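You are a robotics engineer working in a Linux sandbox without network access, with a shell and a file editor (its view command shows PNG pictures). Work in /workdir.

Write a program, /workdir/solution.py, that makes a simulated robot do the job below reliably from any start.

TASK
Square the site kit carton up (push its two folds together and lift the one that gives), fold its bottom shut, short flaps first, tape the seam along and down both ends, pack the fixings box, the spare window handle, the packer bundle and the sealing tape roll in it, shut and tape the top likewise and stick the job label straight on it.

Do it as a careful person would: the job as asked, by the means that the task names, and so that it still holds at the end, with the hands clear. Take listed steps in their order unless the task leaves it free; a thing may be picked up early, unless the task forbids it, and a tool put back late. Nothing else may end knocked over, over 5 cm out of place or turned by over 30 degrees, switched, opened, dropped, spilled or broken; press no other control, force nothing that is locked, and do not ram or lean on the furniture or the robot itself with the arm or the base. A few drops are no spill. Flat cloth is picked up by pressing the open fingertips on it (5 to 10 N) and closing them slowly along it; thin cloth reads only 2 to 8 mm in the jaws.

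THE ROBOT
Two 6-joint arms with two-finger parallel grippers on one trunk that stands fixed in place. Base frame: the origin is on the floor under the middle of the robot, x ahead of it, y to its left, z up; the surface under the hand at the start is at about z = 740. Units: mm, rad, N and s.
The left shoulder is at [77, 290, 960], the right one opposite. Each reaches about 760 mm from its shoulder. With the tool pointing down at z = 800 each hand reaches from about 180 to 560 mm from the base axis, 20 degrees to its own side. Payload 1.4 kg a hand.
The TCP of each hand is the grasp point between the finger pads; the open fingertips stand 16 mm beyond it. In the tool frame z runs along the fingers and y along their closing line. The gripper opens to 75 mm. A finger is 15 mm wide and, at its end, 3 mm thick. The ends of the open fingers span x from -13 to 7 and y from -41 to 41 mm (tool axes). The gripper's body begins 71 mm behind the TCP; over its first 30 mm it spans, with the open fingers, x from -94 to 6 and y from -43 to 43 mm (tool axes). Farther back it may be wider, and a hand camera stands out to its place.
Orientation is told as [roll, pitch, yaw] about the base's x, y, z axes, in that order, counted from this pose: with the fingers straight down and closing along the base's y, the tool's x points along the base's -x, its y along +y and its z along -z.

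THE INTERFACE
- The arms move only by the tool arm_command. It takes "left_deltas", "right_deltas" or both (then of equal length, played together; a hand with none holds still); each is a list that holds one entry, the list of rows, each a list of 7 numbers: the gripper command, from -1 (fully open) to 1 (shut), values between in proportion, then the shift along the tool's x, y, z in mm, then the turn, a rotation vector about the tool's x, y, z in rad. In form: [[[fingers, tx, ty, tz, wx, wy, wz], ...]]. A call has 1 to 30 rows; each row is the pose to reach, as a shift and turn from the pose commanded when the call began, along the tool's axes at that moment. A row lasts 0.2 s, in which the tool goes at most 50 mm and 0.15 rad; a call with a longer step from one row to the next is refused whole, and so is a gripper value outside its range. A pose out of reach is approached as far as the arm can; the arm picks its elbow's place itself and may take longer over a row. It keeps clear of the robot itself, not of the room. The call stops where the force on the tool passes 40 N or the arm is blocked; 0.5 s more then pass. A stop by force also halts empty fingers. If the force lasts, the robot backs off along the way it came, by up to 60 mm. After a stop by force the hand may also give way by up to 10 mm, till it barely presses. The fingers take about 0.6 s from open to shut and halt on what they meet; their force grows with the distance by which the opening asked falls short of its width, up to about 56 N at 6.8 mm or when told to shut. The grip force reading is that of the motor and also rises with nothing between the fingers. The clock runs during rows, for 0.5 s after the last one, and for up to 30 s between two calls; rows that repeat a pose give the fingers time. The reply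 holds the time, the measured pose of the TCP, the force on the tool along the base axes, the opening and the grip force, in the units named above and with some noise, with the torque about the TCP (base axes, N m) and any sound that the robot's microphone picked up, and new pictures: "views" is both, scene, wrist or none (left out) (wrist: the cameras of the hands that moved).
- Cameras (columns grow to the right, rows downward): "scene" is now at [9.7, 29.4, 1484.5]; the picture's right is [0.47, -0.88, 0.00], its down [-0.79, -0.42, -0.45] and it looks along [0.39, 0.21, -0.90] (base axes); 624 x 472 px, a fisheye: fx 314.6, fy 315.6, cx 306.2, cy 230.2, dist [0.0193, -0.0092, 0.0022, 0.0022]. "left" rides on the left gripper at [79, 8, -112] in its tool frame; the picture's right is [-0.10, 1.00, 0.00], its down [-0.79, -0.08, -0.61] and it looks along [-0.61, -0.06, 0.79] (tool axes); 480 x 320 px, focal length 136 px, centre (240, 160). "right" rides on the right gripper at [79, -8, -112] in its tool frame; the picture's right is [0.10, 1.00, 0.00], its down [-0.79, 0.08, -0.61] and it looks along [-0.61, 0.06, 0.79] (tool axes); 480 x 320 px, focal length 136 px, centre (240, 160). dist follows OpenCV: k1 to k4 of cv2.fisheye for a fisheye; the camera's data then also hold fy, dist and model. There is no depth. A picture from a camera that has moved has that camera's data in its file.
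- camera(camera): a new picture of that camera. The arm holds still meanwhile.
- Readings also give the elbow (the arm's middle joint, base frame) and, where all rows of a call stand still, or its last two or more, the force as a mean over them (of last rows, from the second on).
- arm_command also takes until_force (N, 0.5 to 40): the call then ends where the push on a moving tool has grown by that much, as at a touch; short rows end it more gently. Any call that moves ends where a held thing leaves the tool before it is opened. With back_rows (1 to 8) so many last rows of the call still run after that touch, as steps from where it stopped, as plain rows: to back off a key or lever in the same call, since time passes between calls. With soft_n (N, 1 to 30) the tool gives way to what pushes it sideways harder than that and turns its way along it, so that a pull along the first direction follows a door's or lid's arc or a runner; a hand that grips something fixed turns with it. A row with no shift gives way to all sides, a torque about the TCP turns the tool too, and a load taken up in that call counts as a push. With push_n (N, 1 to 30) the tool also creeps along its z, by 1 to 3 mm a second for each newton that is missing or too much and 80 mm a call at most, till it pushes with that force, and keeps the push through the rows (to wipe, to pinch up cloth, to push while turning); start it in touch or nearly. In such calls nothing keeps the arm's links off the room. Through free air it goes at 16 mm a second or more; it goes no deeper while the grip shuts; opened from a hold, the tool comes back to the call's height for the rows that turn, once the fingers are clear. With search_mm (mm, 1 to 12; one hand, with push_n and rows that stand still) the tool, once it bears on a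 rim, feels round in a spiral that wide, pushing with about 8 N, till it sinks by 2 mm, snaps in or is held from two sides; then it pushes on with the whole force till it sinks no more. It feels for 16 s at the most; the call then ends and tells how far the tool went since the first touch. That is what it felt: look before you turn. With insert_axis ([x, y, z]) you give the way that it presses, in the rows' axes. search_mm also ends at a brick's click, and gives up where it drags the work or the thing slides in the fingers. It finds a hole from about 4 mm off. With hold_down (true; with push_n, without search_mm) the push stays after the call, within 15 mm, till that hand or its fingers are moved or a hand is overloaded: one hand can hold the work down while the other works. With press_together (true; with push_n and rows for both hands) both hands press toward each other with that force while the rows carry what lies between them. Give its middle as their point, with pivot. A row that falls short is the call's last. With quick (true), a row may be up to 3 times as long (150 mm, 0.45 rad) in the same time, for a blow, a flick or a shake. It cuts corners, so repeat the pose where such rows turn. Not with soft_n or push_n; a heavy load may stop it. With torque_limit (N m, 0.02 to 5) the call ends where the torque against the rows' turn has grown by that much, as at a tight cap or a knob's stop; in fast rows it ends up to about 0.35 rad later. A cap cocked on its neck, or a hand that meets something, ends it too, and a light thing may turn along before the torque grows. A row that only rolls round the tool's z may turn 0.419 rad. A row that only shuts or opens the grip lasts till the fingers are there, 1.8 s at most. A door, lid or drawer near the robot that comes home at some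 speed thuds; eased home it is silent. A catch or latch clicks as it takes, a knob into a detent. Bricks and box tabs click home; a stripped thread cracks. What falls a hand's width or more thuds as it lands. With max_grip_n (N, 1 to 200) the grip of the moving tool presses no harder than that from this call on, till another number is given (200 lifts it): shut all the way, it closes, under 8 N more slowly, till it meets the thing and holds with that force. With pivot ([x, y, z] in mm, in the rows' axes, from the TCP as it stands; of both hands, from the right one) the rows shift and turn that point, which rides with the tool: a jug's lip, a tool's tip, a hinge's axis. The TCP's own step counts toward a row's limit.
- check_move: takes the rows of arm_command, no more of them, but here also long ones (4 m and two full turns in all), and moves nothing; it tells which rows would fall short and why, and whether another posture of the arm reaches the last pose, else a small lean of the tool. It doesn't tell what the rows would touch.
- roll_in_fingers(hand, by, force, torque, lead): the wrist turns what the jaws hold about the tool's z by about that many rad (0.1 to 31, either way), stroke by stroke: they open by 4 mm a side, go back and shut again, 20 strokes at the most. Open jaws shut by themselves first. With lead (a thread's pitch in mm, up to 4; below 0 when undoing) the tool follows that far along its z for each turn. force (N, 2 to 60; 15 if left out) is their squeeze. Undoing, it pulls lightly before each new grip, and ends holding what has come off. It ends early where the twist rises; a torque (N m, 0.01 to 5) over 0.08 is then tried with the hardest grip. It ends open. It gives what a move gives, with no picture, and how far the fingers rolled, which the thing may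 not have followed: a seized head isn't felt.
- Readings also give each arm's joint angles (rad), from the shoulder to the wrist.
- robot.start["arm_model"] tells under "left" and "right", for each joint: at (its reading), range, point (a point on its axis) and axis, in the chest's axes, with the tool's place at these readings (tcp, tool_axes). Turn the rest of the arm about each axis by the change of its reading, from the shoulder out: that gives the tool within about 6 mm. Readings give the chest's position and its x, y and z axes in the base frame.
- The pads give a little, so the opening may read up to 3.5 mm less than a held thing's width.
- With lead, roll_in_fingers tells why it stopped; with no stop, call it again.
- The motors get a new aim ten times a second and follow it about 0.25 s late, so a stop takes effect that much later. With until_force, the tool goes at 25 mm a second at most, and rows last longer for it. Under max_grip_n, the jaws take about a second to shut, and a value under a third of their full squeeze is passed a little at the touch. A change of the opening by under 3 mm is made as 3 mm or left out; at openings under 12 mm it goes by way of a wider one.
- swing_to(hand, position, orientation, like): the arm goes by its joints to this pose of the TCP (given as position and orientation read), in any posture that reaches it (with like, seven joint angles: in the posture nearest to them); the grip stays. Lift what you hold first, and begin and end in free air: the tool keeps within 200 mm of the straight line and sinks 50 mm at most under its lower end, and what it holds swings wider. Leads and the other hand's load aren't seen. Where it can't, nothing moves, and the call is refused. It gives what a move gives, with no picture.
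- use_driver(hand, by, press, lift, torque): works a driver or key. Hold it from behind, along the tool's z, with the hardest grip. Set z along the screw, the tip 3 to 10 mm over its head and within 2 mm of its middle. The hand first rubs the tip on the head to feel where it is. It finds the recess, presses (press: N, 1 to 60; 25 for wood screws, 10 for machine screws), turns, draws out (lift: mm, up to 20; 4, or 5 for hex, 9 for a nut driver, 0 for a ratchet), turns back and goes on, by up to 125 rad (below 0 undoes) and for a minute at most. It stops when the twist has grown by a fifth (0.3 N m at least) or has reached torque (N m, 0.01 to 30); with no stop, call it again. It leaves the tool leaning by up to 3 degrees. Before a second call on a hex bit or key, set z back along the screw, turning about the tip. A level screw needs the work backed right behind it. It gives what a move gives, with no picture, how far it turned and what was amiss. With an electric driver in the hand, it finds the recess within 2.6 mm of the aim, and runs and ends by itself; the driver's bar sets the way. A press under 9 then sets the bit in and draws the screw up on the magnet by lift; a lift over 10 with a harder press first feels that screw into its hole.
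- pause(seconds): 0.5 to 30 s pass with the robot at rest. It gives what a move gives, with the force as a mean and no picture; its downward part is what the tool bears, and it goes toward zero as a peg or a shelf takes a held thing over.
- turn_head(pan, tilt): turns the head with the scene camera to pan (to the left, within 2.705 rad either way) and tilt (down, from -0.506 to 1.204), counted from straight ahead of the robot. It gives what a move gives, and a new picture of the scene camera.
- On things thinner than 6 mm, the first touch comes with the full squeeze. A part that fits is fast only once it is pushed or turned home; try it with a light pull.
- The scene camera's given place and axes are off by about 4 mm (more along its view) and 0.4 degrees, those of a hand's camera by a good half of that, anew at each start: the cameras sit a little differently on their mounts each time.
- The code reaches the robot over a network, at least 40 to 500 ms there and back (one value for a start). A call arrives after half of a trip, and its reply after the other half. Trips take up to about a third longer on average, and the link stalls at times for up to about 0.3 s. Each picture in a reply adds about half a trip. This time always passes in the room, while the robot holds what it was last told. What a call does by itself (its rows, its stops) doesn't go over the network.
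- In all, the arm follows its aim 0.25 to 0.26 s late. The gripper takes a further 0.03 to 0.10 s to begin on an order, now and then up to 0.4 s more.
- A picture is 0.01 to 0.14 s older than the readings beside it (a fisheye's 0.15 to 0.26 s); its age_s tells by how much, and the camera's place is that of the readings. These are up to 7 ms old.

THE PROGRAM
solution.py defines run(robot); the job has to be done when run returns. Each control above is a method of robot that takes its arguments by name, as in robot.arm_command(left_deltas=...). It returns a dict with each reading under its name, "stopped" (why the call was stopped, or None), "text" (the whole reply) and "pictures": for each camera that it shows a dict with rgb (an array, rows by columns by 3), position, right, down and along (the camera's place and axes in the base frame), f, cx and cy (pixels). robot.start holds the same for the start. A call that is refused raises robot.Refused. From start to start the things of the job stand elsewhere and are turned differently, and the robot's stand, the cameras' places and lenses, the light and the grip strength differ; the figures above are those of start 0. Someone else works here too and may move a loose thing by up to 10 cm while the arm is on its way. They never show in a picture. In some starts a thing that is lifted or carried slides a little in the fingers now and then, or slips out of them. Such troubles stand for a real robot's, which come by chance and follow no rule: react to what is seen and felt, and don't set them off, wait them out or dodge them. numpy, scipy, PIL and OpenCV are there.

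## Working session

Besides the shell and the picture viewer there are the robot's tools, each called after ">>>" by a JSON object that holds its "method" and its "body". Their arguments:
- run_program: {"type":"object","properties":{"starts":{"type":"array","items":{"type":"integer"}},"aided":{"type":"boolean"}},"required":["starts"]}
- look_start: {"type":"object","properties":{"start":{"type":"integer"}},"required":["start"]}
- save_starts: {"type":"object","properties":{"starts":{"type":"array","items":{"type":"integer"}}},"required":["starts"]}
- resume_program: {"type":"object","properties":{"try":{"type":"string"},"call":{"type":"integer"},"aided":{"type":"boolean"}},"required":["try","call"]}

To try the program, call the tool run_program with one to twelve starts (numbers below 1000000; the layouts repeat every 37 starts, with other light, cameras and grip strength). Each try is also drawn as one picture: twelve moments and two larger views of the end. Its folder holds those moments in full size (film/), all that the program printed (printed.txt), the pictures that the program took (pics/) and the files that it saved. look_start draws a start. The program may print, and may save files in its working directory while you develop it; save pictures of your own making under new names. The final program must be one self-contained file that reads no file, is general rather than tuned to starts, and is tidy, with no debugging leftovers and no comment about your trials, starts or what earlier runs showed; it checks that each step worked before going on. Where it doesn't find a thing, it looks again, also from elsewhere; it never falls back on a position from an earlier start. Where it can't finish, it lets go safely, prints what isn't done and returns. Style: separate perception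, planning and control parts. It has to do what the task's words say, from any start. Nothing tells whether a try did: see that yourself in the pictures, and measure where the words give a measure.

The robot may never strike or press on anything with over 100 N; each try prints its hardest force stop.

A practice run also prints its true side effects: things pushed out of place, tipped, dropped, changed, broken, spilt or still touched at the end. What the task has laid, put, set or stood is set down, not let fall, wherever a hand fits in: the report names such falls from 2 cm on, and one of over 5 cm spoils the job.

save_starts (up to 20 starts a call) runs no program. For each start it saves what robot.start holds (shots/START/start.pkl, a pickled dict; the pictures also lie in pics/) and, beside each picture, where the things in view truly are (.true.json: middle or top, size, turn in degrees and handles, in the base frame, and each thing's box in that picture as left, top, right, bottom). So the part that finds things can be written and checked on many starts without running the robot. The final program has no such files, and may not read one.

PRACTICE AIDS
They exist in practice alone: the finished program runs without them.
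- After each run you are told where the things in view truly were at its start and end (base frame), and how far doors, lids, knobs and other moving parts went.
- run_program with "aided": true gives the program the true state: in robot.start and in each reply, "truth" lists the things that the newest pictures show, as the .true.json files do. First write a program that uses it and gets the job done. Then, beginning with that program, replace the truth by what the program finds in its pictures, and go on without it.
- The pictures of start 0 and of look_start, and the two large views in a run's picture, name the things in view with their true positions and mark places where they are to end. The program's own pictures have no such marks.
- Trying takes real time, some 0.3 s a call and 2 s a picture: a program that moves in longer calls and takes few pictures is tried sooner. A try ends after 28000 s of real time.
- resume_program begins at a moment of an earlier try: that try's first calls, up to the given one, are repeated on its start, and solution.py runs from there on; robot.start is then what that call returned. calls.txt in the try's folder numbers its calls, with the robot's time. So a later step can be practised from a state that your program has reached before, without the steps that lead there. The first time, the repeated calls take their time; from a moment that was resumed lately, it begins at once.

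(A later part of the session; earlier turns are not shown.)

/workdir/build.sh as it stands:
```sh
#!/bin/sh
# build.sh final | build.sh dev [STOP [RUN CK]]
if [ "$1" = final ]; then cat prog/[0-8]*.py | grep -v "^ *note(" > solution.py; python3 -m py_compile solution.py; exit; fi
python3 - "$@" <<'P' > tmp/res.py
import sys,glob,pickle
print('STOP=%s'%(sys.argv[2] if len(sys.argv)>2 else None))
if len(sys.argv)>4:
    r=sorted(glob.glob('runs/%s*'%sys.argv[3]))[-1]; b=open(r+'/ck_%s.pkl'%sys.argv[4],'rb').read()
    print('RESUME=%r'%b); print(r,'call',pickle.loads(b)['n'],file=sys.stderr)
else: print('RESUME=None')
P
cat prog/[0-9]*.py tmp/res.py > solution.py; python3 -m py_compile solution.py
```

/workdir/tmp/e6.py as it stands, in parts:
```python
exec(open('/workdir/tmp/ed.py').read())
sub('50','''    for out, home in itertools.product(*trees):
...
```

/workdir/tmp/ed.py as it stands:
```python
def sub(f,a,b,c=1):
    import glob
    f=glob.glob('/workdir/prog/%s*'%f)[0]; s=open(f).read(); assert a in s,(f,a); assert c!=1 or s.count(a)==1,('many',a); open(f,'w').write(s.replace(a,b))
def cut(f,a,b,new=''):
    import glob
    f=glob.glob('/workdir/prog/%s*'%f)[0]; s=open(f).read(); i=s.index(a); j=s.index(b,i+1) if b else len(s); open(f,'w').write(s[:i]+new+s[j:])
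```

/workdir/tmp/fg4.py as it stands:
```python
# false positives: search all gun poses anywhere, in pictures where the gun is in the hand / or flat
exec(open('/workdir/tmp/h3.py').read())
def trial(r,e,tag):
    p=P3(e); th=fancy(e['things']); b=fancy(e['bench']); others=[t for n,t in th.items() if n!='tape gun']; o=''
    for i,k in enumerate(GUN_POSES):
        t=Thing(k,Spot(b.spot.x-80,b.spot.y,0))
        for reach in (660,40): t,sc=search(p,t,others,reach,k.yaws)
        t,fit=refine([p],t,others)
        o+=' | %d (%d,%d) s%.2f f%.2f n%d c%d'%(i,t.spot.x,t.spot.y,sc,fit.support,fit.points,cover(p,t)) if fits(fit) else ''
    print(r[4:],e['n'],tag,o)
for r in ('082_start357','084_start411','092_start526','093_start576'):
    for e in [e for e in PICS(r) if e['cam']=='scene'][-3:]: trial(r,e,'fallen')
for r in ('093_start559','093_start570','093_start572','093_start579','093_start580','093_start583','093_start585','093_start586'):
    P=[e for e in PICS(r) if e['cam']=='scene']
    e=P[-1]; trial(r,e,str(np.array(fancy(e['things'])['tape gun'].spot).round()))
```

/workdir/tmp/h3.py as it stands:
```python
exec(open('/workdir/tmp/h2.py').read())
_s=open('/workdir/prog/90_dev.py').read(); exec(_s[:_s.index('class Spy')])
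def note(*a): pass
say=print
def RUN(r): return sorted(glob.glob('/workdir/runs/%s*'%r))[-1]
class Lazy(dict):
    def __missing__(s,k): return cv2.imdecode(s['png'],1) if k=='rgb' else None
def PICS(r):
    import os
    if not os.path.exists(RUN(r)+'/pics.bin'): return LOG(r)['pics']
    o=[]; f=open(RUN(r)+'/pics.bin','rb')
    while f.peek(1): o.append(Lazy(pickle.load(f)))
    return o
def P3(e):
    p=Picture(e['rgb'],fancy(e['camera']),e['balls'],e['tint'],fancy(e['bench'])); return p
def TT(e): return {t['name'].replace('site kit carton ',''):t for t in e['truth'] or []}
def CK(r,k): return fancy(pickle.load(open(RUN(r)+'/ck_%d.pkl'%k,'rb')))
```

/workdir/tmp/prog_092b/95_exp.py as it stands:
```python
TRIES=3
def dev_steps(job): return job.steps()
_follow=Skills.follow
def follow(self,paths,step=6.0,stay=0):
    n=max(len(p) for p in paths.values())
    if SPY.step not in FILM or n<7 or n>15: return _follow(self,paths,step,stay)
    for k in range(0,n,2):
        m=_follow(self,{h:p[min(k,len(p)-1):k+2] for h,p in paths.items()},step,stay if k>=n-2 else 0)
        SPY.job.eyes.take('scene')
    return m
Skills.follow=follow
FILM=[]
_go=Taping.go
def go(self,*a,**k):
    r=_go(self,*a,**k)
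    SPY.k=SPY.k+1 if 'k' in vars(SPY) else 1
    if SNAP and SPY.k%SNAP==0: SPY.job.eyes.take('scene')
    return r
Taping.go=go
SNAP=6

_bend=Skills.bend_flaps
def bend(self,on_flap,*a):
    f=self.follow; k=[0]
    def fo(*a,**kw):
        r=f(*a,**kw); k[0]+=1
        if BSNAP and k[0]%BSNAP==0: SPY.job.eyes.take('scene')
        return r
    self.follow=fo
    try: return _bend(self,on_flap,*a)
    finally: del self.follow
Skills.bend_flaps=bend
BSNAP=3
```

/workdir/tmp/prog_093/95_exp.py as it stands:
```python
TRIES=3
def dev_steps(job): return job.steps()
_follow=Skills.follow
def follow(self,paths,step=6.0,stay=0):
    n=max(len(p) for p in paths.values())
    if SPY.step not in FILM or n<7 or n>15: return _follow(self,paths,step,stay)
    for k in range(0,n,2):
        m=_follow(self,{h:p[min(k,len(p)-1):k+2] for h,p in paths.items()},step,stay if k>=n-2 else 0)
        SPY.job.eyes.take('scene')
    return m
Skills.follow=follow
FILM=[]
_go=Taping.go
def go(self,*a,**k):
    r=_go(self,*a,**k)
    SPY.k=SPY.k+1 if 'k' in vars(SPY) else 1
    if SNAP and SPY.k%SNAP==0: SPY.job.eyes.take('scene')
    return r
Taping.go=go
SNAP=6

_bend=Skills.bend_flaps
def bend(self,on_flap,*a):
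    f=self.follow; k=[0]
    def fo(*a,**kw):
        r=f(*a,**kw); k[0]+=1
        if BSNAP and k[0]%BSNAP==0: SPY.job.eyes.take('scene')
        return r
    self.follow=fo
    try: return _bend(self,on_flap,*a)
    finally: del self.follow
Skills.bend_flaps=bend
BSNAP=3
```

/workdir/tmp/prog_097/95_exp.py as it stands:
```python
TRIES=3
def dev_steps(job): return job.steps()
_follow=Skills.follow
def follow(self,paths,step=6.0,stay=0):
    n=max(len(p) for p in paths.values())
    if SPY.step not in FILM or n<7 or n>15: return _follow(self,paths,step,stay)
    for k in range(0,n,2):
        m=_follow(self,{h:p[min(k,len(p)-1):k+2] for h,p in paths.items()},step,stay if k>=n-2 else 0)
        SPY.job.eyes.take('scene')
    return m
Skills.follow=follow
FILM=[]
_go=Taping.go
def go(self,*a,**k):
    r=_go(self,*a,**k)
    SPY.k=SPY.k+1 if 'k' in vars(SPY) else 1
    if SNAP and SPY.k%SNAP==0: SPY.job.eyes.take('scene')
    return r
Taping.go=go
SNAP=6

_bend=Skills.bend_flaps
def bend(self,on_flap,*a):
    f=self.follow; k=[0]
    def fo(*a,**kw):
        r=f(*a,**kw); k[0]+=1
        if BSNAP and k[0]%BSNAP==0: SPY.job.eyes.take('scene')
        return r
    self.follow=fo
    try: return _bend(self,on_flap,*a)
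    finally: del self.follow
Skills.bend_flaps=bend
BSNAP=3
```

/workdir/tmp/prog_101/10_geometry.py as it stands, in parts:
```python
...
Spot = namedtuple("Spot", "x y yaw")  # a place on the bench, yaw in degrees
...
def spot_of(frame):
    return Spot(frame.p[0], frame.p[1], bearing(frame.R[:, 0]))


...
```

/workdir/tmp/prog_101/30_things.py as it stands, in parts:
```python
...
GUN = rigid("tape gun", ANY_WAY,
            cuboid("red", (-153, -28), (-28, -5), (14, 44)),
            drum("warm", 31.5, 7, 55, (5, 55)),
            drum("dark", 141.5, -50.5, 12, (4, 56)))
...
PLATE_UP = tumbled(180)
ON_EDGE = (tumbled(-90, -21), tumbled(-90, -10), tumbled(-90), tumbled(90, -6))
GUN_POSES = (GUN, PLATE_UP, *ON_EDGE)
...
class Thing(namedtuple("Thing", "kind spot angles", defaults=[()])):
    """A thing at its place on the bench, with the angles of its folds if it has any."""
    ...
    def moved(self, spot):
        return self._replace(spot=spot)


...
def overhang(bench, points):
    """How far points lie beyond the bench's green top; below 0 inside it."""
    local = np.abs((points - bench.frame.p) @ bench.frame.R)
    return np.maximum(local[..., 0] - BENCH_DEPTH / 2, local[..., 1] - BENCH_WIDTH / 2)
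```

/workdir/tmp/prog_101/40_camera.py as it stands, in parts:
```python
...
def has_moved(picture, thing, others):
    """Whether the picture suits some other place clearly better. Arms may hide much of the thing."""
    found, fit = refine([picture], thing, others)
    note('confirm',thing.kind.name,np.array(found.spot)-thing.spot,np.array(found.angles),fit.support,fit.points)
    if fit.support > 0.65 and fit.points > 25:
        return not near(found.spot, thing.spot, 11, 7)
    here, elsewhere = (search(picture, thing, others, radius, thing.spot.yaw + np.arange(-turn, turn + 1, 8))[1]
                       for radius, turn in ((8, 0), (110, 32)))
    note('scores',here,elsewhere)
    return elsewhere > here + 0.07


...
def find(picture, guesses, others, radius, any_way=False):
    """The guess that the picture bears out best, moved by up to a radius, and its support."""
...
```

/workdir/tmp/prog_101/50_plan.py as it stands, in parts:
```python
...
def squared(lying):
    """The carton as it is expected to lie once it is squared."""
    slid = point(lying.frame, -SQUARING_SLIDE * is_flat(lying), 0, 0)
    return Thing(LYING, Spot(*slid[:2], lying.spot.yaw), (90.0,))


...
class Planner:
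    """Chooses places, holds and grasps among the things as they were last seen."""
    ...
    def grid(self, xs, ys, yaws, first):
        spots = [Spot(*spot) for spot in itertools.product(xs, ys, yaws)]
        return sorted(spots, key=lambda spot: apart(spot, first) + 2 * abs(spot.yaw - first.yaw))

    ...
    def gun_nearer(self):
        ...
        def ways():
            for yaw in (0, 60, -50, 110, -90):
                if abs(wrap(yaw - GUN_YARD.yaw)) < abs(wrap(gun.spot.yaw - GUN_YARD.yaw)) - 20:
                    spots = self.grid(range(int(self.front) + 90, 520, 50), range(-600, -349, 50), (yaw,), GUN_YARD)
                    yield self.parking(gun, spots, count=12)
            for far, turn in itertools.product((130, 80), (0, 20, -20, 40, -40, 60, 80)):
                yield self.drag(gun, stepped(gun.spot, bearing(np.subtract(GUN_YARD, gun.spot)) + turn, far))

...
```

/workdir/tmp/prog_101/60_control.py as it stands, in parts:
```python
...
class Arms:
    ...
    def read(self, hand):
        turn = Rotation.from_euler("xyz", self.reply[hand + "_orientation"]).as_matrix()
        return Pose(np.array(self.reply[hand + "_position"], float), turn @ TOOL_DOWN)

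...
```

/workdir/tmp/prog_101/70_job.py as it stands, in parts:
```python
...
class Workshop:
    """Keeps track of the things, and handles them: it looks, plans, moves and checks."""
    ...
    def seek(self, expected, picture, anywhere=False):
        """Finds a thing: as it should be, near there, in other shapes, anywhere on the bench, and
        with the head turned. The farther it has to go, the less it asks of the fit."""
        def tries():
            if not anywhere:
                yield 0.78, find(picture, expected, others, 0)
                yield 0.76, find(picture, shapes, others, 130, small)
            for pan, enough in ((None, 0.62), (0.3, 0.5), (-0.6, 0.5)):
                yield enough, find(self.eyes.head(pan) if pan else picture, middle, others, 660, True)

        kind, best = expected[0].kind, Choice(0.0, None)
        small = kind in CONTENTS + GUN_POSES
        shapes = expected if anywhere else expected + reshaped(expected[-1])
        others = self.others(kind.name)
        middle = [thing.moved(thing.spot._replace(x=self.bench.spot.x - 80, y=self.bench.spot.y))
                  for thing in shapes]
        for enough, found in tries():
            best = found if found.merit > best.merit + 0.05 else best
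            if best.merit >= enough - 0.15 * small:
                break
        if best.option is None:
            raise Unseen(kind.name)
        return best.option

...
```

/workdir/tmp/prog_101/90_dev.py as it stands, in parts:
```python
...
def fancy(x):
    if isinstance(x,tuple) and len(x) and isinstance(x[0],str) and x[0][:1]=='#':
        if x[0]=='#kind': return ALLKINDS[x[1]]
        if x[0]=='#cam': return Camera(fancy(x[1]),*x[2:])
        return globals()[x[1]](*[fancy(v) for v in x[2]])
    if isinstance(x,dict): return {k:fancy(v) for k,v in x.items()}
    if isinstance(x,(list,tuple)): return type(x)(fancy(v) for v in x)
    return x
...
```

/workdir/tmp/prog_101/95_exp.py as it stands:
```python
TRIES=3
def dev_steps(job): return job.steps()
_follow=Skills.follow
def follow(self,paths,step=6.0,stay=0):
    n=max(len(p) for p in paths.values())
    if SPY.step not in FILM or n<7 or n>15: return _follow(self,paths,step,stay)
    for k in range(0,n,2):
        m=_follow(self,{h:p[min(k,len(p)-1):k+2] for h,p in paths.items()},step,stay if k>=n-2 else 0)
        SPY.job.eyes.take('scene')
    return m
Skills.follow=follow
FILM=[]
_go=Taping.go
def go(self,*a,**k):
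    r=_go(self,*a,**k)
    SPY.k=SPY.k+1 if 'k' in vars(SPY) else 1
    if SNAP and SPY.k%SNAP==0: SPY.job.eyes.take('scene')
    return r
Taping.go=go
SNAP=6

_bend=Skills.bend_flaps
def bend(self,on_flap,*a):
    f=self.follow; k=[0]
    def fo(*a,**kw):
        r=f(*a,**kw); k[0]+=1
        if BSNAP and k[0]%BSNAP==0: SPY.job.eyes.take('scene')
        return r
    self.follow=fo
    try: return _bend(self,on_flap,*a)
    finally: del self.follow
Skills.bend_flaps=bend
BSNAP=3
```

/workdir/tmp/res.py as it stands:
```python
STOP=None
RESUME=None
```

View /workdir/tmp/m.png

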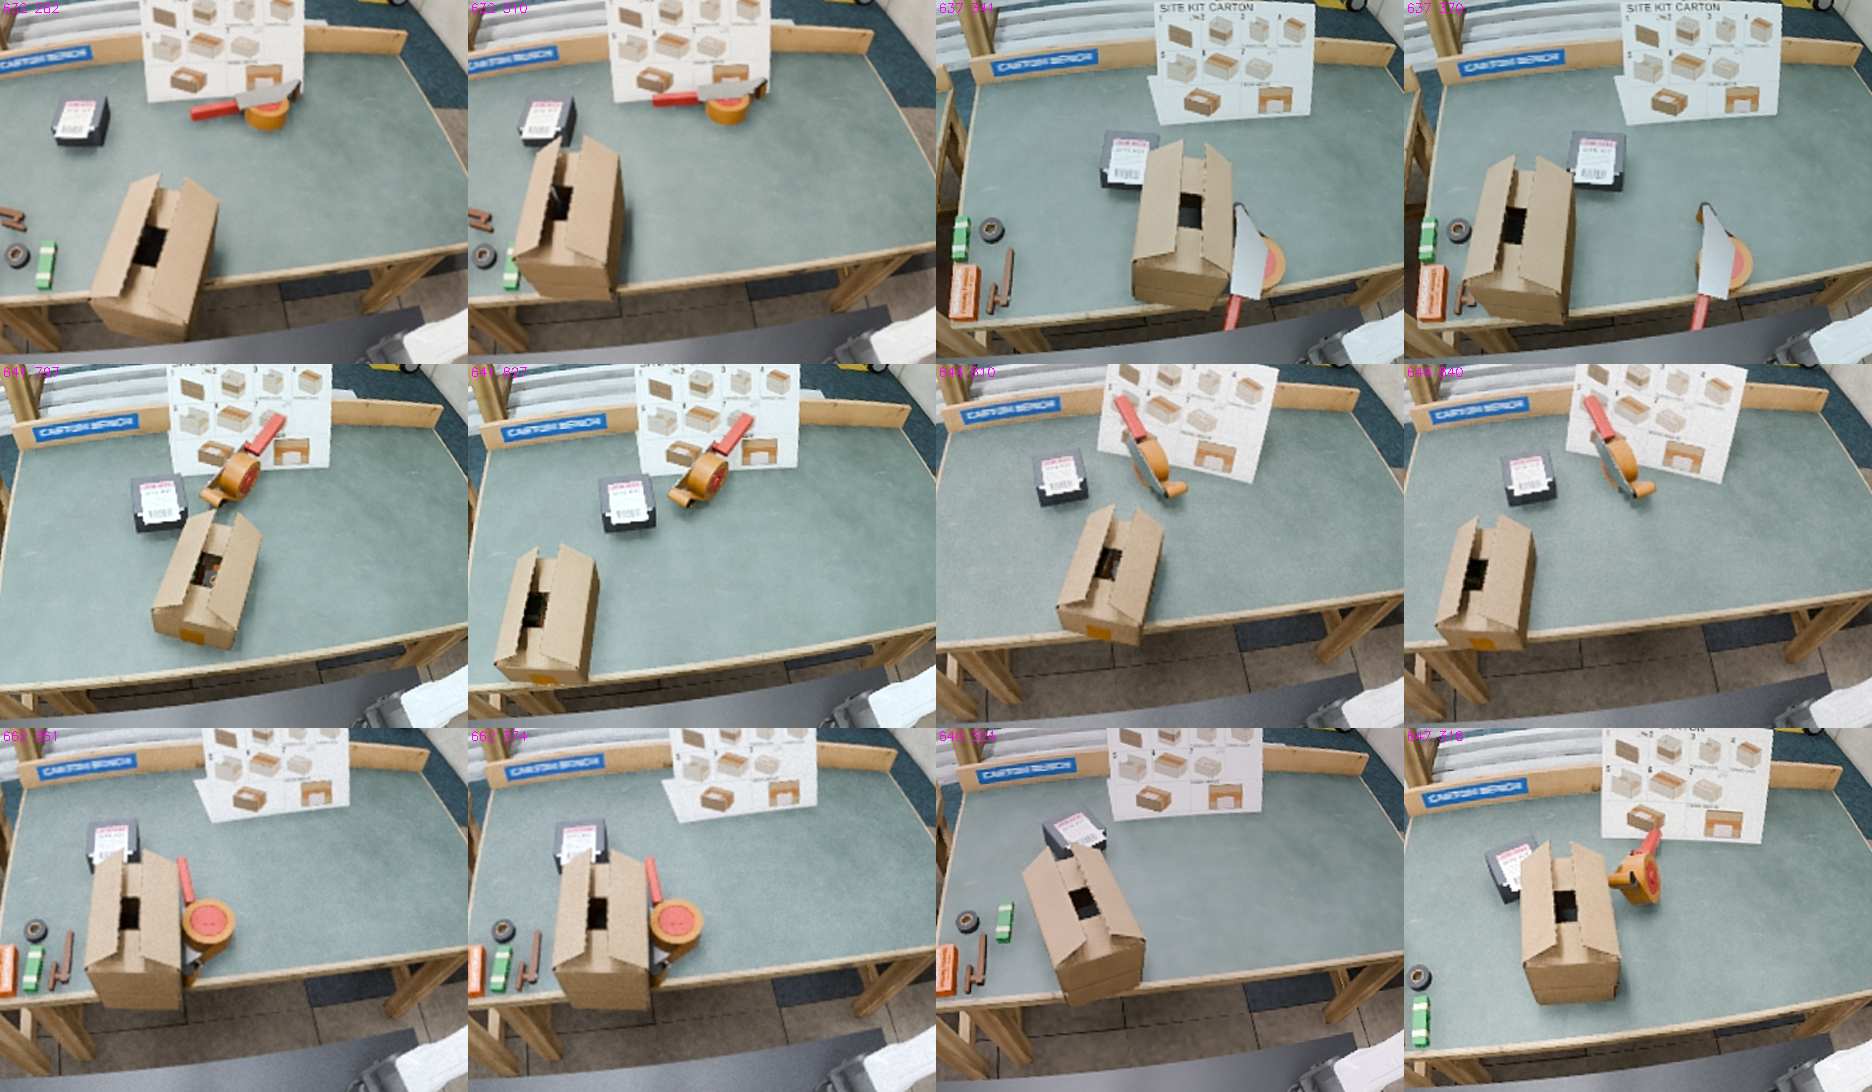

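```bash
cd /workdir; awk -F'[# ]' '$2>=360 && $2<=378' runs/101_start662/notes.txt | cut -c1-170 | head -60; grep -n "^def search" -A32 prog/40_camera.py; grep -n "^def find(" -B22 -A22 prog/40_camera.py
```

```text
#360 dropped 0 aim 2
#360 == 6 drop cpu 4.11 clock 894.60
#361 find carton 0 [410.6  10.6 -24.8] [88.  88.  52.2 53.7] 1.00 0.17 149 0
#361 find carton 130 [423.4   3.9 -63. ] [88.  88.  52.1 53.8] 0.74046767 0.19 159 0
#361 find carton 130 [392.5  21.1  -4.5] [88.  88.   0.2  0.1] 0.75459 0.37 126 0
#361 find carton 130 [388.7   4.9 -49.9] [88.  88.   0.1 25. ] 0.73820364 0.23 121 0
#361 find carton 130 [393.1   3.9 -50.8] [88.  88.  -0.1 53. ] 0.7373771 0.19 120 0
#361 find carton 130 [434.4   2.9 -56. ] [88. 88. 25.  0.] 0.76334184 0.17 139 0
#361 find carton 130 [434.2   3.4 -56. ] [88. 88. 25. 25.] 0.7561821 0.17 137 0
#361 find carton 130 [434.1   7.3 -57.1] [88.  88.  24.7 53. ] 0.7577113 0.18 132 0
#361 find carton 130 [422.5   3.5 -61.8] [88.  88.  53.1  0. ] 0.74824196 0.15 162 0
#361 find carton 130 [423.1   4.  -62.6] [88.  88.  53.1 25. ] 0.7400211 0.17 162 0
#361 find carton 130 [423.5   4.  -63.1] [88.  88.  53.1 53. ] 0.73961544 0.19 158 0
#361 find carton 130 [423.2   4.4 -62.6] [88. 88. 90. 90.] 0.749697 0.22 169 -1
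#361 find carton 660 [441.1  -3.5  39.6] [88.  88.  52.  53.9] 0.74863255 0.33 162 0
#361 find carton 660 [400.4   5.6 -57.9] [88.  88.   0.1 -0.1] 0.75001955 0.16 134 0
#361 find carton 660 [433.5  -0.5  40.5] [88.  88.   0.  25.5] 0.7571379 0.22 139 0
#361 find carton 660 [441.3  -3.8  39.3] [88.  88.   0.  53.2] 0.75644815 0.28 169 0
#361 find carton 660 [433.9   1.5 -68.3] [88.  88.  24.6  0. ] 0.7665504 0.14 138 0
#361 find carton 660 [434.9   3.  -56.3] [88.  88.  25.1 25. ] 0.75707567 0.17 137 0
#361 find carton 660 [434.6   2.8 -56. ] [88.  88.  25.1 53. ] 0.75865734 0.17 134 0
#361 find carton 660 [440.6  -6.4 -56.3] [88. 88. 53.  0.] 0.7487265 0.15 171 0
#361 find carton 660 [429.6  -0.8  40.9] [88. 88. 53. 25.] 0.75999814 0.24 131 0
#361 find carton 660 [441.6  -3.7  39.2] [88.  88.  52.9 53.2] 0.7489499 0.32 162 0
#361 find carton 660 [442.4  -4.4  39. ] [88.  88.  90.  90.1] 0.75789917 0.29 169 -1
#363 find carton 660 [440.7   2.4  38.4] [88.  88.  52.1 53.8] 0.7578491 0.32 163 0
#363 find carton 660 [393.8  27.7  -4.4] [88.  88.   0.9  0.5] 0.7674341 0.36 125 0
#363 find carton 660 [430.1   5.9  39.5] [88.  88.   0.  25.4] 0.76659167 0.21 139 0
#363 find carton 660 [440.5   2.4  38.4] [88.  88.   0.  53.1] 0.762154 0.27 169 0
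#363 find carton 660 [429.3   8.2 -68.8] [88.  88.  24.7  0. ] 0.7724576 0.15 136 0
#363 find carton 660 [428.3   8.9 -55.3] [88.  88.  25.1 25. ] 0.7666186 0.17 135 0
#363 find carton 660 [422.8  -6.2 -48. ] [88.  88.  25.3 53. ] 0.7670685 0.21 131 0
#363 find carton 660 [425.3   2.8 -90.7] [88.  88.  53.1 -0.2] 0.7624667 0.19 155 0
#363 find carton 660 [427.9   5.7  39.6] [88. 88. 53. 25.] 0.76566 0.24 131 0
#363 find carton 660 [440.4   2.7  38.7] [88.  88.  53.  53.1] 0.7585311 0.33 163 0
#363 find carton 660 [440.9   1.9  38.2] [88. 88. 90. 90.] 0.76703995 0.28 169 -1
#365 find carton 660 [441.4  -8.4  40.3] [88.  88.  51.9 53.6] 0.7430247 0.35 160 0
#365 find carton 660 [392.6   1.1 -91.5] [88.  88.  -0.4  0.1] 0.74529254 0.37 123 0
#365 find carton 660 [434.1  -7.1  41.5] [88.  88.   0.  25.7] 0.7522119 0.21 137 0
#365 find carton 660 [440.8  -8.7  40.4] [88.  88.   0.  52.9] 0.75295436 0.28 166 0
#365 find carton 660 [434.2  -6.9 -54.3] [88.  88.  25.1  0. ] 0.7591836 0.20 137 0
#365 find carton 660 [433.1  -5.3 -68.1] [88.  88.  24.7 25. ] 0.7572578 0.14 133 0
#365 find carton 660 [428.8   1.1 -62.2] [88.  88.  24.5 53. ] 0.75629604 0.15 130 0
#365 find carton 660 [438.8  -9.9 -55.5] [88. 88. 53.  0.] 0.7475654 0.16 166 0
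#365 find carton 660 [429.3  -7.4  42.4] [88.  88.  52.9 24.9] 0.753788 0.25 130 0
#365 find carton 660 [441.4  -8.3  40.4] [88.  88.  52.8 53. ] 0.74331445 0.33 159 0
#365 find carton 660 [423.4  -3.1 -63.3] [88. 88. 90. 90.] 0.74899524 0.19 145 -1
#365 move_gun gun_righted None
#367 find carton 0 [410.7  10.8 -24.9] [88.  88.  52.2 53.7] 1.00 0.17 150 0
#367 find carton 130 [423.1   3.9 -63. ] [88.  88.  52.1 53.8] 0.7397939 0.18 159 0
#367 find carton 130 [392.5  21.1  -4.5] [88.  88.   0.2  0. ] 0.7539083 0.37 127 0
#367 find carton 130 [388.5   5.  -49.2] [88.  88.   0.1 25. ] 0.73772526 0.22 121 0
#367 find carton 130 [393.4   4.5 -50.5] [88.  88.   0.2 53. ] 0.7370242 0.18 121 0
#367 find carton 130 [434.5   3.  -56.2] [88.  88.  25.1  0. ] 0.762171 0.17 139 0
#367 find carton 130 [434.3   3.3 -56.1] [88.  88.  25.1 25. ] 0.75447285 0.17 137 0
#367 find carton 130 [433.7   7.3 -56.9] [88.  88.  24.7 53. ] 0.7560985 0.18 132 0
#367 find carton 130 [432.5  -0.5 -54.9] [88.  88.  53.2  0. ] 0.74831617 0.14 167 0
#367 find carton 130 [422.2   3.3 -61.7] [88.  88.  53.1 25. ] 0.73957705 0.17 160 0
#367 find carton 130 [423.5   4.1 -63.1] [88.  88.  53.1 53. ] 0.7389369 0.18 158 0
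#367 find carton 130 [423.2   4.3 -62.6] [88. 88. 90. 90.] 0.74873435 0.20 169 -1
266:def search(picture, thing, others, radius, yaws):
267-    """The likeliest place of a thing within a radius: its colours, with the bench around them."""
268-    eye = picture.camera.pose.p
269-    points = np.vstack([solid.points for solid in thing.solids()])
270-    z, here = points[:, 2].mean(), np.array(thing.spot[:2])
271-    half = int((1.25 * np.linalg.norm(points[:, :2] - here, axis=1).max() + 30) / CELL)
272-    steps = np.arange(-half - int(radius / CELL), half + int(radius / CELL) + 1) * CELL
273-    grid = level_grid(here[0] + steps, here[1] + steps, z)
274-    taken = sum(cast(solids_of(others), eye, z, grid[0, 0, :2], grid.shape[:2]).values(),
275-                np.zeros(grid.shape[:2], np.float32))
276-    known = picture.shows(grid) & (cv2.dilate(taken, np.ones((3, 3))) == 0)
277-    pixels = picture.camera.project(grid)
278-
279-    def seen(colour, otherwise):
280-        match = np.clip(sample(picture.colours[colour], pixels), 0, 1)
281-        return np.where(known, match, otherwise).astype(np.float32)
282-
283-    inside = {colour: seen(colour, 0.25) for colour, _ in thing.solids()}
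284-    around = seen("bench", 0.6)
285-    off_bench = overhang(picture.bench, grid[half:-half, half:-half]) > -75 * (thing.kind in GUN_POSES[1:])
286-    best = (-1.0, None)
287-    for yaw in yaws:
288-        turned = thing.moved(thing.spot._replace(yaw=yaw))
289-        masks = cast(turned.solids(), eye, z, here - half * CELL, (2 * half + 1,) * 2)
290-        whole = sum(masks.values())
291-        ring = cv2.dilate(whole, np.ones((7, 7))) - cv2.dilate(whole, np.ones((3, 3)))
292-        score = cv2.matchTemplate(around, ring / ring.sum(), cv2.TM_CCORR)
293-        for colour, mask in masks.items():
294-            score += 1.5 * cv2.matchTemplate(inside[colour], mask / whole.sum(), cv2.TM_CCORR)
295-        score[off_bench] = 0
296-        cell = np.array(np.unravel_index(score.argmax(), score.shape))
297-        if score.max() > best[0]:
298-            best = score.max(), Spot(*(here + (cell - int(radius / CELL)) * CELL), yaw)
374-
375-def cover(picture, thing):
376-    """How much more of the area within a thing's outline has its colours than has not."""
377-    steps, z = np.arange(-100, 100) * CELL, TABLE + 100
378-    grid = level_grid(thing.spot.x + steps, thing.spot.y + steps, z)
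379-    masks = cast(thing.solids(), picture.camera.pose.p, z, grid[0, 0, :2], grid.shape[:2])
380-    known, pixels = picture.shows(grid), picture.camera.project(grid)
381-    return sum(np.sum(mask * known * (2 * np.clip(sample(picture.colours[colour], pixels), 0, 1) - 1))
382-               for colour, mask in masks.items())
383-
384-
385-def lid_evidence(picture, thing):
386-    """For or against a shape of the carton: only a shut face on top has no dark part."""
387-    if thing.kind not in (ON_END, UPRIGHT, UPSIDE_DOWN):
388-        return 0
389-    walls, shut = thing.boxes()[0], min(thing.angles, default=90) > 80
390-    shares = level_grid(np.linspace(-0.85, 0.85, 15), np.linspace(-0.8, 0.8, 11), 1.0).reshape(-1, 3)
391-    red = sample(picture.rgb, picture.camera.project(walls.centre + shares * walls.half @ walls.axes.T))[:, 0]
392-    even = np.percentile(red, 8) > 0.82 * np.median(red)
393-    return int(shut) if even == shut else -1
394-
395-
396:def find(picture, guesses, others, radius, any_way=False):
397-    """The guess that the picture bears out best, moved by up to a radius, and its support."""
398-    found = [Choice(0.0, None)]
399-    for thing in guesses:
400-        yaws = thing.kind.yaws if any_way else thing.spot.yaw + np.arange(-40, 41, 8)
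401-        score = 1.0
402-        for reach in (radius, 40) if radius > 200 else (radius,) if radius else ():
403-            thing, score = search(picture, thing, others, reach, yaws)
404-        thing, fit = refine([picture], thing, others)
405-        if fit.support < 0.85:
406-            thing, fit = max([(thing, fit), *(refine([picture], guess, others) for guess in skewed(thing))],
407-                             key=lambda fitted: fitted[1].support)
408-        note('find',thing.kind.name,radius,np.array(thing.spot),np.array(thing.angles),score,fit.support,fit.points,lid_evidence(picture,thing))
409-        if fits(fit) and score > 0.45:
410-            found.append(Choice(fit.support + 0.12 * lid_evidence(picture, thing), thing))
411-    enough = max(choice.merit for choice in found) - 0.15
412-    return max((choice for choice in found if choice.merit >= enough),
413-               key=lambda choice: cover(picture, choice.option) if choice.option else 0)
414-
415-
416-def tape_share(picture, carton):
417-    """The share of the seam, and of the strip down the near end, that has the tape's deeper orange."""
418-    def share(places):
```

```bash
cd /workdir; cat > tmp/e1.py <<'EOF'
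exec(open('/workdir/tmp/ed.py').read())
sub('40','''def find(picture, guesses, others, radius, any_way=False):
    """The guess that the picture bears out best, moved by up to a radius, and its support."""''','''def find(picture, guesses, others, radius, any_way=False, turn=40):
    """The guess that the picture bears out best, moved by up to a radius and turned, and its support."""''')
sub('40','np.arange(-40, 41, 8)','np.arange(-turn, turn + 1, 8)')
sub('40','''    off_bench = overhang(picture.bench, grid[half:-half, half:-half]) > -75 * (thing.kind in GUN_POSES[1:])
''','''    inward = 75 if thing.kind in ON_EDGE else 40 if thing.kind is PLATE_UP else 0  # else the bench's rim passes for it
    off_bench = overhang(picture.bench, grid[half:-half, half:-half]) > -inward
''')
sub('70','''                yield 0.76, find(picture, shapes, others, 130, small)
''','''                yield 0.76, find(picture, shapes, others, 130, small)
                yield 0.76, find(picture, turned, others, 110, turn=4)
''')
sub('70','''        others = self.others(kind.name)
        middle =''','''        turned = [thing.moved(thing.spot._replace(yaw=thing.spot.yaw + turn))
                  for thing in expected for turn in range(-42, 43, 12)]
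        others = self.others(kind.name)
        middle =''')
sub('50','''            for yaw in (0, 60, -50, 110, -90):
''','''            for yaw in (0, 60, -50, 110, -90) if gun.kind is GUN else ():
''')
EOF
python3 tmp/e1.py; ./build.sh dev; cat > tmp/fg6.py <<'EOF'
exec(open('/workdir/tmp/h3.py').read())
import time
def go(r,n,name):
    e=[e for e in PICS(r) if e['n']>=n and e['cam']=='scene'][0]; p=P3(e); W=Workshop.__new__(Workshop)
    W.things=fancy(e['things']); W.bench=fancy(e['bench'])
    class E: head=lambda s,pan=None:p
    W.eyes=E(); t=W.things.get(name) or Thing(GUN,Spot(400,-200,0)); t0=time.process_time()
    try: f=W.seek([t],p); print(r,name,'expected',np.round(t.spot),'found',GUN_POSES.index(f.kind) if name!='carton' else np.round(f.angles),np.round(f.spot),'%.1fs'%(time.process_time()-t0)); W.things[name]=f
    except Trouble as x: print(r,name,x)
    return W
go('101_start662',361,'carton'); go('101_start662',361,'tape gun')
for r,n in (('101_start637',341),('101_start637',370),('101_start641',827),('101_start644',840),('101_start640',324),('101_start647',374),('101_start660',1064)):
    W=go(r,n,'tape gun')
    if 'tape gun' in W.things:
        for f in (Planner.gun_righted,Planner.gun_nearer):
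            c=f(W.plan); print('   ',f.__name__,round(c.merit,2),type(c.option).__name__,c.option and np.round(c.option.spot if isinstance(c.option,Drag) else spot_of(c.option.target)))
EOF
OMP_NUM_THREADS=1 python3 tmp/fg6.py 2>&1 | tail -30;  OMP_NUM_THREADS=1 python3 tmp/fg4.py 2>&1 | tail -12 | cut -c1-200
```

```text
101_start662 carton expected [419.   2. -20.] found [88. 88. 52. 54.] [424.  39.  -4.] 3.6s
101_start662 tape gun expected [ 400 -200    0] found 0 [ 504. -107.  159.] 4.0s
101_start637 tape gun the tape gun is not seen
101_start637 tape gun expected [ 400 -200    0] found 1 [ 281. -275.  -25.] 1.1s
Traceback (most recent call last):
  File "/workdir/tmp/fg6.py", line 16, in <module>
    c=f(W.plan); print('   ',f.__name__,round(c.merit,2),type(c.option).__name__,c.option and np.round(c.option.spot if isinstance(c.option,Drag) else spot_of(c.option.target)))
        ^^^^^^
  File "/workdir/prog/70_job.py", line 27, in plan
    return Planner(self.bench, self.things, self.shunned)
                                            ^^^^^^^^^^^^
AttributeError: 'Workshop' object has no attribute 'shunned'
start526 1128 fallen  | 1 (509,-558) s0.89 f0.70 n106 c1072
start576 383 fallen  | 2 (530,-154) s0.74 f0.93 n59 c713
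start576 385 fallen 
start576 387 fallen  | 2 (531,-155) s0.74 f0.96 n55 c659
start559 899 [ 441. -555.   12.]  | 0 (439,-553) s0.84 f0.77 n115 c1034 | 3 (438,-557) s0.78 f0.55 n129 c910
start570 1000 [ 612. -605.   11.]  | 0 (597,-604) s0.86 f0.79 n98 c1080
start572 966 [ 578. -527.   11.]  | 0 (569,-523) s0.87 f0.77 n104 c1057 | 2 (572,-532) s0.79 f0.51 n131 c896 | 3 (562,-528) s0.79 f0.52 n124 c906
start579 924 [ 580. -574.  -18.]  | 0 (567,-573) s0.79 f0.84 n88 c974
start580 936 [ 456. -625.   -2.]  | 0 (453,-626) s0.82 f0.78 n104 c1075 | 2 (454,-635) s0.78 f0.51 n128 c995 | 3 (445,-630) s0.77 f0.53 n123 c983
start583 988 [ 472. -617.   27.]  | 0 (457,-620) s0.76 f0.71 n114 c1061
start585 984 [ 581. -544.   -4.]  | 0 (570,-540) s0.81 f0.79 n95 c1018 | 3 (557,-551) s0.76 f0.50 n116 c928
start586 1030 [ 481. -508.   22.]  | 0 (476,-511) s0.85 f0.78 n116 c1021 | 3 (477,-514) s0.80 f0.53 n129 c913
```

```bash
cd /workdir; sed -i 's/    class E: head/    W.shunned=[]\n    class E: head/' tmp/fg6.py; OMP_NUM_THREADS=1 python3 tmp/fg6.py 2>&1 | tail -30; for r in 660 651 662 632 629; do echo == $r; grep -v "find\|follow\|bend\|tape \[" runs/101_start$r/notes.txt | grep -B3 TROUBLE | grep -v "^--" | cut -c1-150 | head -24; done
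```

```text
101_start662 carton expected [419.   2. -20.] found [88. 88. 52. 54.] [424.  39.  -4.] 4.1s
101_start662 tape gun expected [ 400 -200    0] found 0 [ 504. -107.  159.] 4.3s
101_start637 tape gun the tape gun is not seen
101_start637 tape gun expected [ 400 -200    0] found 1 [ 281. -275.  -25.] 1.1s
    gun_righted 0.0 NoneType None
    gun_nearer 3.45 Drag [ 354. -382.  -25.]
101_start641 tape gun the tape gun is not seen
101_start644 tape gun the tape gun is not seen
101_start640 tape gun the tape gun is not seen
101_start647 tape gun expected [ 428. -412. -150.] found 2 [ 611. -590.  121.] 4.2s
    gun_righted 0.0 NoneType None
    gun_nearer 0.54 Drag [ 503. -518.  121.]
101_start660 tape gun expected [ 400 -200    0] found 2 [ 641. -390.  166.] 4.1s
    gun_righted 0.0 NoneType None
    gun_nearer 1.0 Drag [ 533. -463.  166.]
== 660
#77 look [('leaf', [800.0, -185.0, -6.0]), ('cart', [387.0, -270.0, 6.0]), ('tape', [482.0, -512.0, 22.0]), ('labe', [548.0, 13.0, -1.0]), ('pack', [3
#80 confirm sealing tape roll left [ 1.9 -2.6  0. ] 1.00 54
#88 grip sealing tape roll 0.00 [-0.9 -0.5 -4.6]
#88 TROUBLE the sealing tape roll is not in the jaws
#95 confirm sealing tape roll left [0. 0. 0.] 0.00 56
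#96 confirm sealing tape roll [0. 0. 0.] [] 0.00 26
#96 scores 0.37282956 0.60757524
#96 TROUBLE the sealing tape roll has been moved
#140 short right Shortfall(row=1, why="the arm would meet the robot's body", mm=13.0, rad=0.0)
#141 short right Shortfall(row=1, why="the arm would meet the robot's body", mm=18.0, rad=0.0)
#142 short right Shortfall(row=1, why="the arm would meet the robot's body", mm=22.0, rad=0.0)
#142 TROUBLE the right hand falls short (the arm would meet the robot's body)
#330 confirm tape gun right [5.9 8.8 1.4] 0.79 145
#338 grip tape gun 22.00 [ 0.4  0.6 -1.6]
#345 resync right [ 0.  -0.8 -1.2 -3.2 -4.6 -3. ]
#347 TROUBLE stopped in row 6 (right hand): the held thing left the tool; the commanded pose is now the measured one
#398 confirm tape gun [-2.1 -4.  -0.6] [] 0.64 86
#398 scores 0.7081014 0.7081014
#406 grip tape gun 21.70 [-0.2 -0.3 -4.8]
#409 TROUBLE stopped in row 5 (right hand): the held thing left the tool; the commanded pose is now the measured one
#711 look [('leaf', [800.0, -185.0, -6.0]), ('cart', [348.0, 62.0, -20.0]), ('labe', [549.0, 13.0, -1.0]), ('pack', [367.0, 251.0, -38.0]), ('fixi', [
#714 confirm fixings box left [-1.7 -3.8  0.3] 0.91 46
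#721 grip fixings box 49.30 [-0.2  0.1 -1.9]
#724 TROUBLE stopped in row 8 (left hand): the held thing left the tool; the commanded pose is now the measured one
== 651
#104 look [('leaf', [886.0, -366.0, 6.0]), ('cart', [443.0, -269.0, -71.0]), ('tape', [589.0, -696.0, 25.0]), ('labe', [671.0, -52.0, 9.0]), ('wind', 
#107 confirm window handle right [-0.7  3.3 -0. ] 0.92 59
#115 grip window handle 0.00 [-0.7 -0.4 -4.6]
#115 TROUBLE the window handle is not in the jaws
#194 confirm carton [-0.6  0.3  0.4] [2.] 0.96 110
#196 folds {'left': array([-108.7,   -2.6,   10.2]), 'right': array([259.5,  -0.5,  -1.7])}
#198 span 363.06
#199 TROUBLE stopped in row 7 (right hand): the force on the tool passed its limit at 40 N (the readings are from after the stop); the commanded pose 
#323 look [('leaf', [886.0, -366.0, 6.0]), ('cart', [413.0, -49.0, -18.0]), ('tape', [589.0, -696.0, 25.0]), ('labe', [672.0, -53.0, 10.0]), ('fixi', 
#327 confirm carton [ 2.9 -0.2  0.9] [85.  85.  23.  -1.7] 0.77 25
#327 scores 0.52488863 0.5992421
#327 TROUBLE the carton has been moved
== 662
#151 == 1 make room cpu 9.79 clock 306.40
#152 look [('leaf', [937.0, -355.0, 6.0]), ('cart', [566.0, -247.0, -124.0]), ('tape', [596.0, -674.0, 12.0]), ('labe', [693.0, 91.0, -3.0]), ('fixi',
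#158 confirm carton [-0.3 -0.3 -0.8] [2.] 1.00 91
#161 TROUBLE stopped in row 17 (left hand): the arm was blocked (hand on something outside); the commanded pose is now the measured one
#360 dropped 0 aim 2
#360 == 6 drop cpu 4.11 clock 894.60
#365 move_gun gun_righted None
#371 TROUBLE the carton is not seen
#378 move_gun gun_righted None
#384 TROUBLE the carton is not seen
#391 move_gun gun_righted None
#397 TROUBLE the carton is not seen
#404 move_gun gun_righted None
#410 TROUBLE the carton is not seen
#417 move_gun gun_righted None
#423 TROUBLE the carton is not seen
== 632
#33 confirm fixings box left [0. 0. 0.] 0.00 84
#34 confirm fixings box [0. 0. 0.] [] 0.00 37
#34 scores 0.45402902 0.53998786
#34 TROUBLE the fixings box has been moved
#95 span 360.23
#96 span 358.97
#97 span 358.35
#98 TROUBLE stopped in row 5 (right hand): the arm was blocked; the commanded pose is now the measured one
#301 look [('leaf', [891.0, -195.0, 0.0]), ('cart', [404.0, 101.0, -9.0]), ('labe', [711.0, 181.0, -10.0]), ('wind', [509.0, 362.0, 67.0]), ('seal', [
#301 move_gun gun_righted (1, [758.0, -247.0, -86.0])
#304 confirm tape gun [ 4.2  1.  -2.6] [] 0.91 53
#306 TROUBLE stopped in row 18 (right hand): the arm was blocked (hand on something outside); the commanded pose is now the measured one
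#357 spread -8.14
#358 spread -5.07
#367 look [('leaf', [891.0, -195.0, 0.0]), ('cart', [402.0, 102.0, -10.0]), ('labe', [712.0, 181.0, -10.0]), ('wind', [509.0, 362.0, 67.0]), ('seal', 
#373 TROUBLE the tape gun is not seen
#422 spread -7.91
#423 spread -5.19
#432 look [('leaf', [891.0, -195.0, 0.0]), ('cart', [402.0, 101.0, -11.0]), ('labe', [712.0, 181.0, -10.0]), ('wind', [509.0, 362.0, 67.0]), ('seal', 
#438 TROUBLE the tape gun is not seen
#487 spread -8.09
#488 spread -5.49
#497 look [('leaf', [891.0, -195.0, 0.0]), ('cart', [403.0, 101.0, -11.0]), ('labe', [711.0, 181.0, -10.0]), ('wind', [509.0, 361.0, 67.0]), ('seal', 
#503 TROUBLE the tape gun is not seen
== 629
#76 look [('leaf', [832.0, -142.0, -6.0]), ('cart', [480.0, -173.0, -75.0]), ('tape', [515.0, -565.0, -7.0]), ('labe', [593.0, 115.0, -27.0]), ('fixi'
#79 confirm sealing tape roll left [-0.7  0.1  0. ] 1.00 56
#86 grip sealing tape roll 0.70 [-0.9 -0.  -2.6]
#86 TROUBLE the sealing tape roll is not in the jaws
#313 move_gun gun_to_hand (0, [670.0, -7.0, -138.0])
#316 confirm tape gun [ 3.1  0.9 -0.6] [] 0.61 72
#316 scores 0.5977455 0.6027046
#322 TROUBLE stopped in row 4 (right hand): the arm was blocked (hand on something outside); the commanded pose is now the measured one
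```

```bash
cd /workdir; sed -i 's/^SNAP=6/SNAP=0/; s/^BSNAP=3/BSNAP=0/; s/^TRIES=3/TRIES=4/' prog/95_exp.py; ./build.sh final; python3 tmp/unused.py; ./build.sh dev; rm -rf tmp/prog_102; cp -r prog tmp/prog_102
```

```text
unused run
twice []
undefined set()
long []
```

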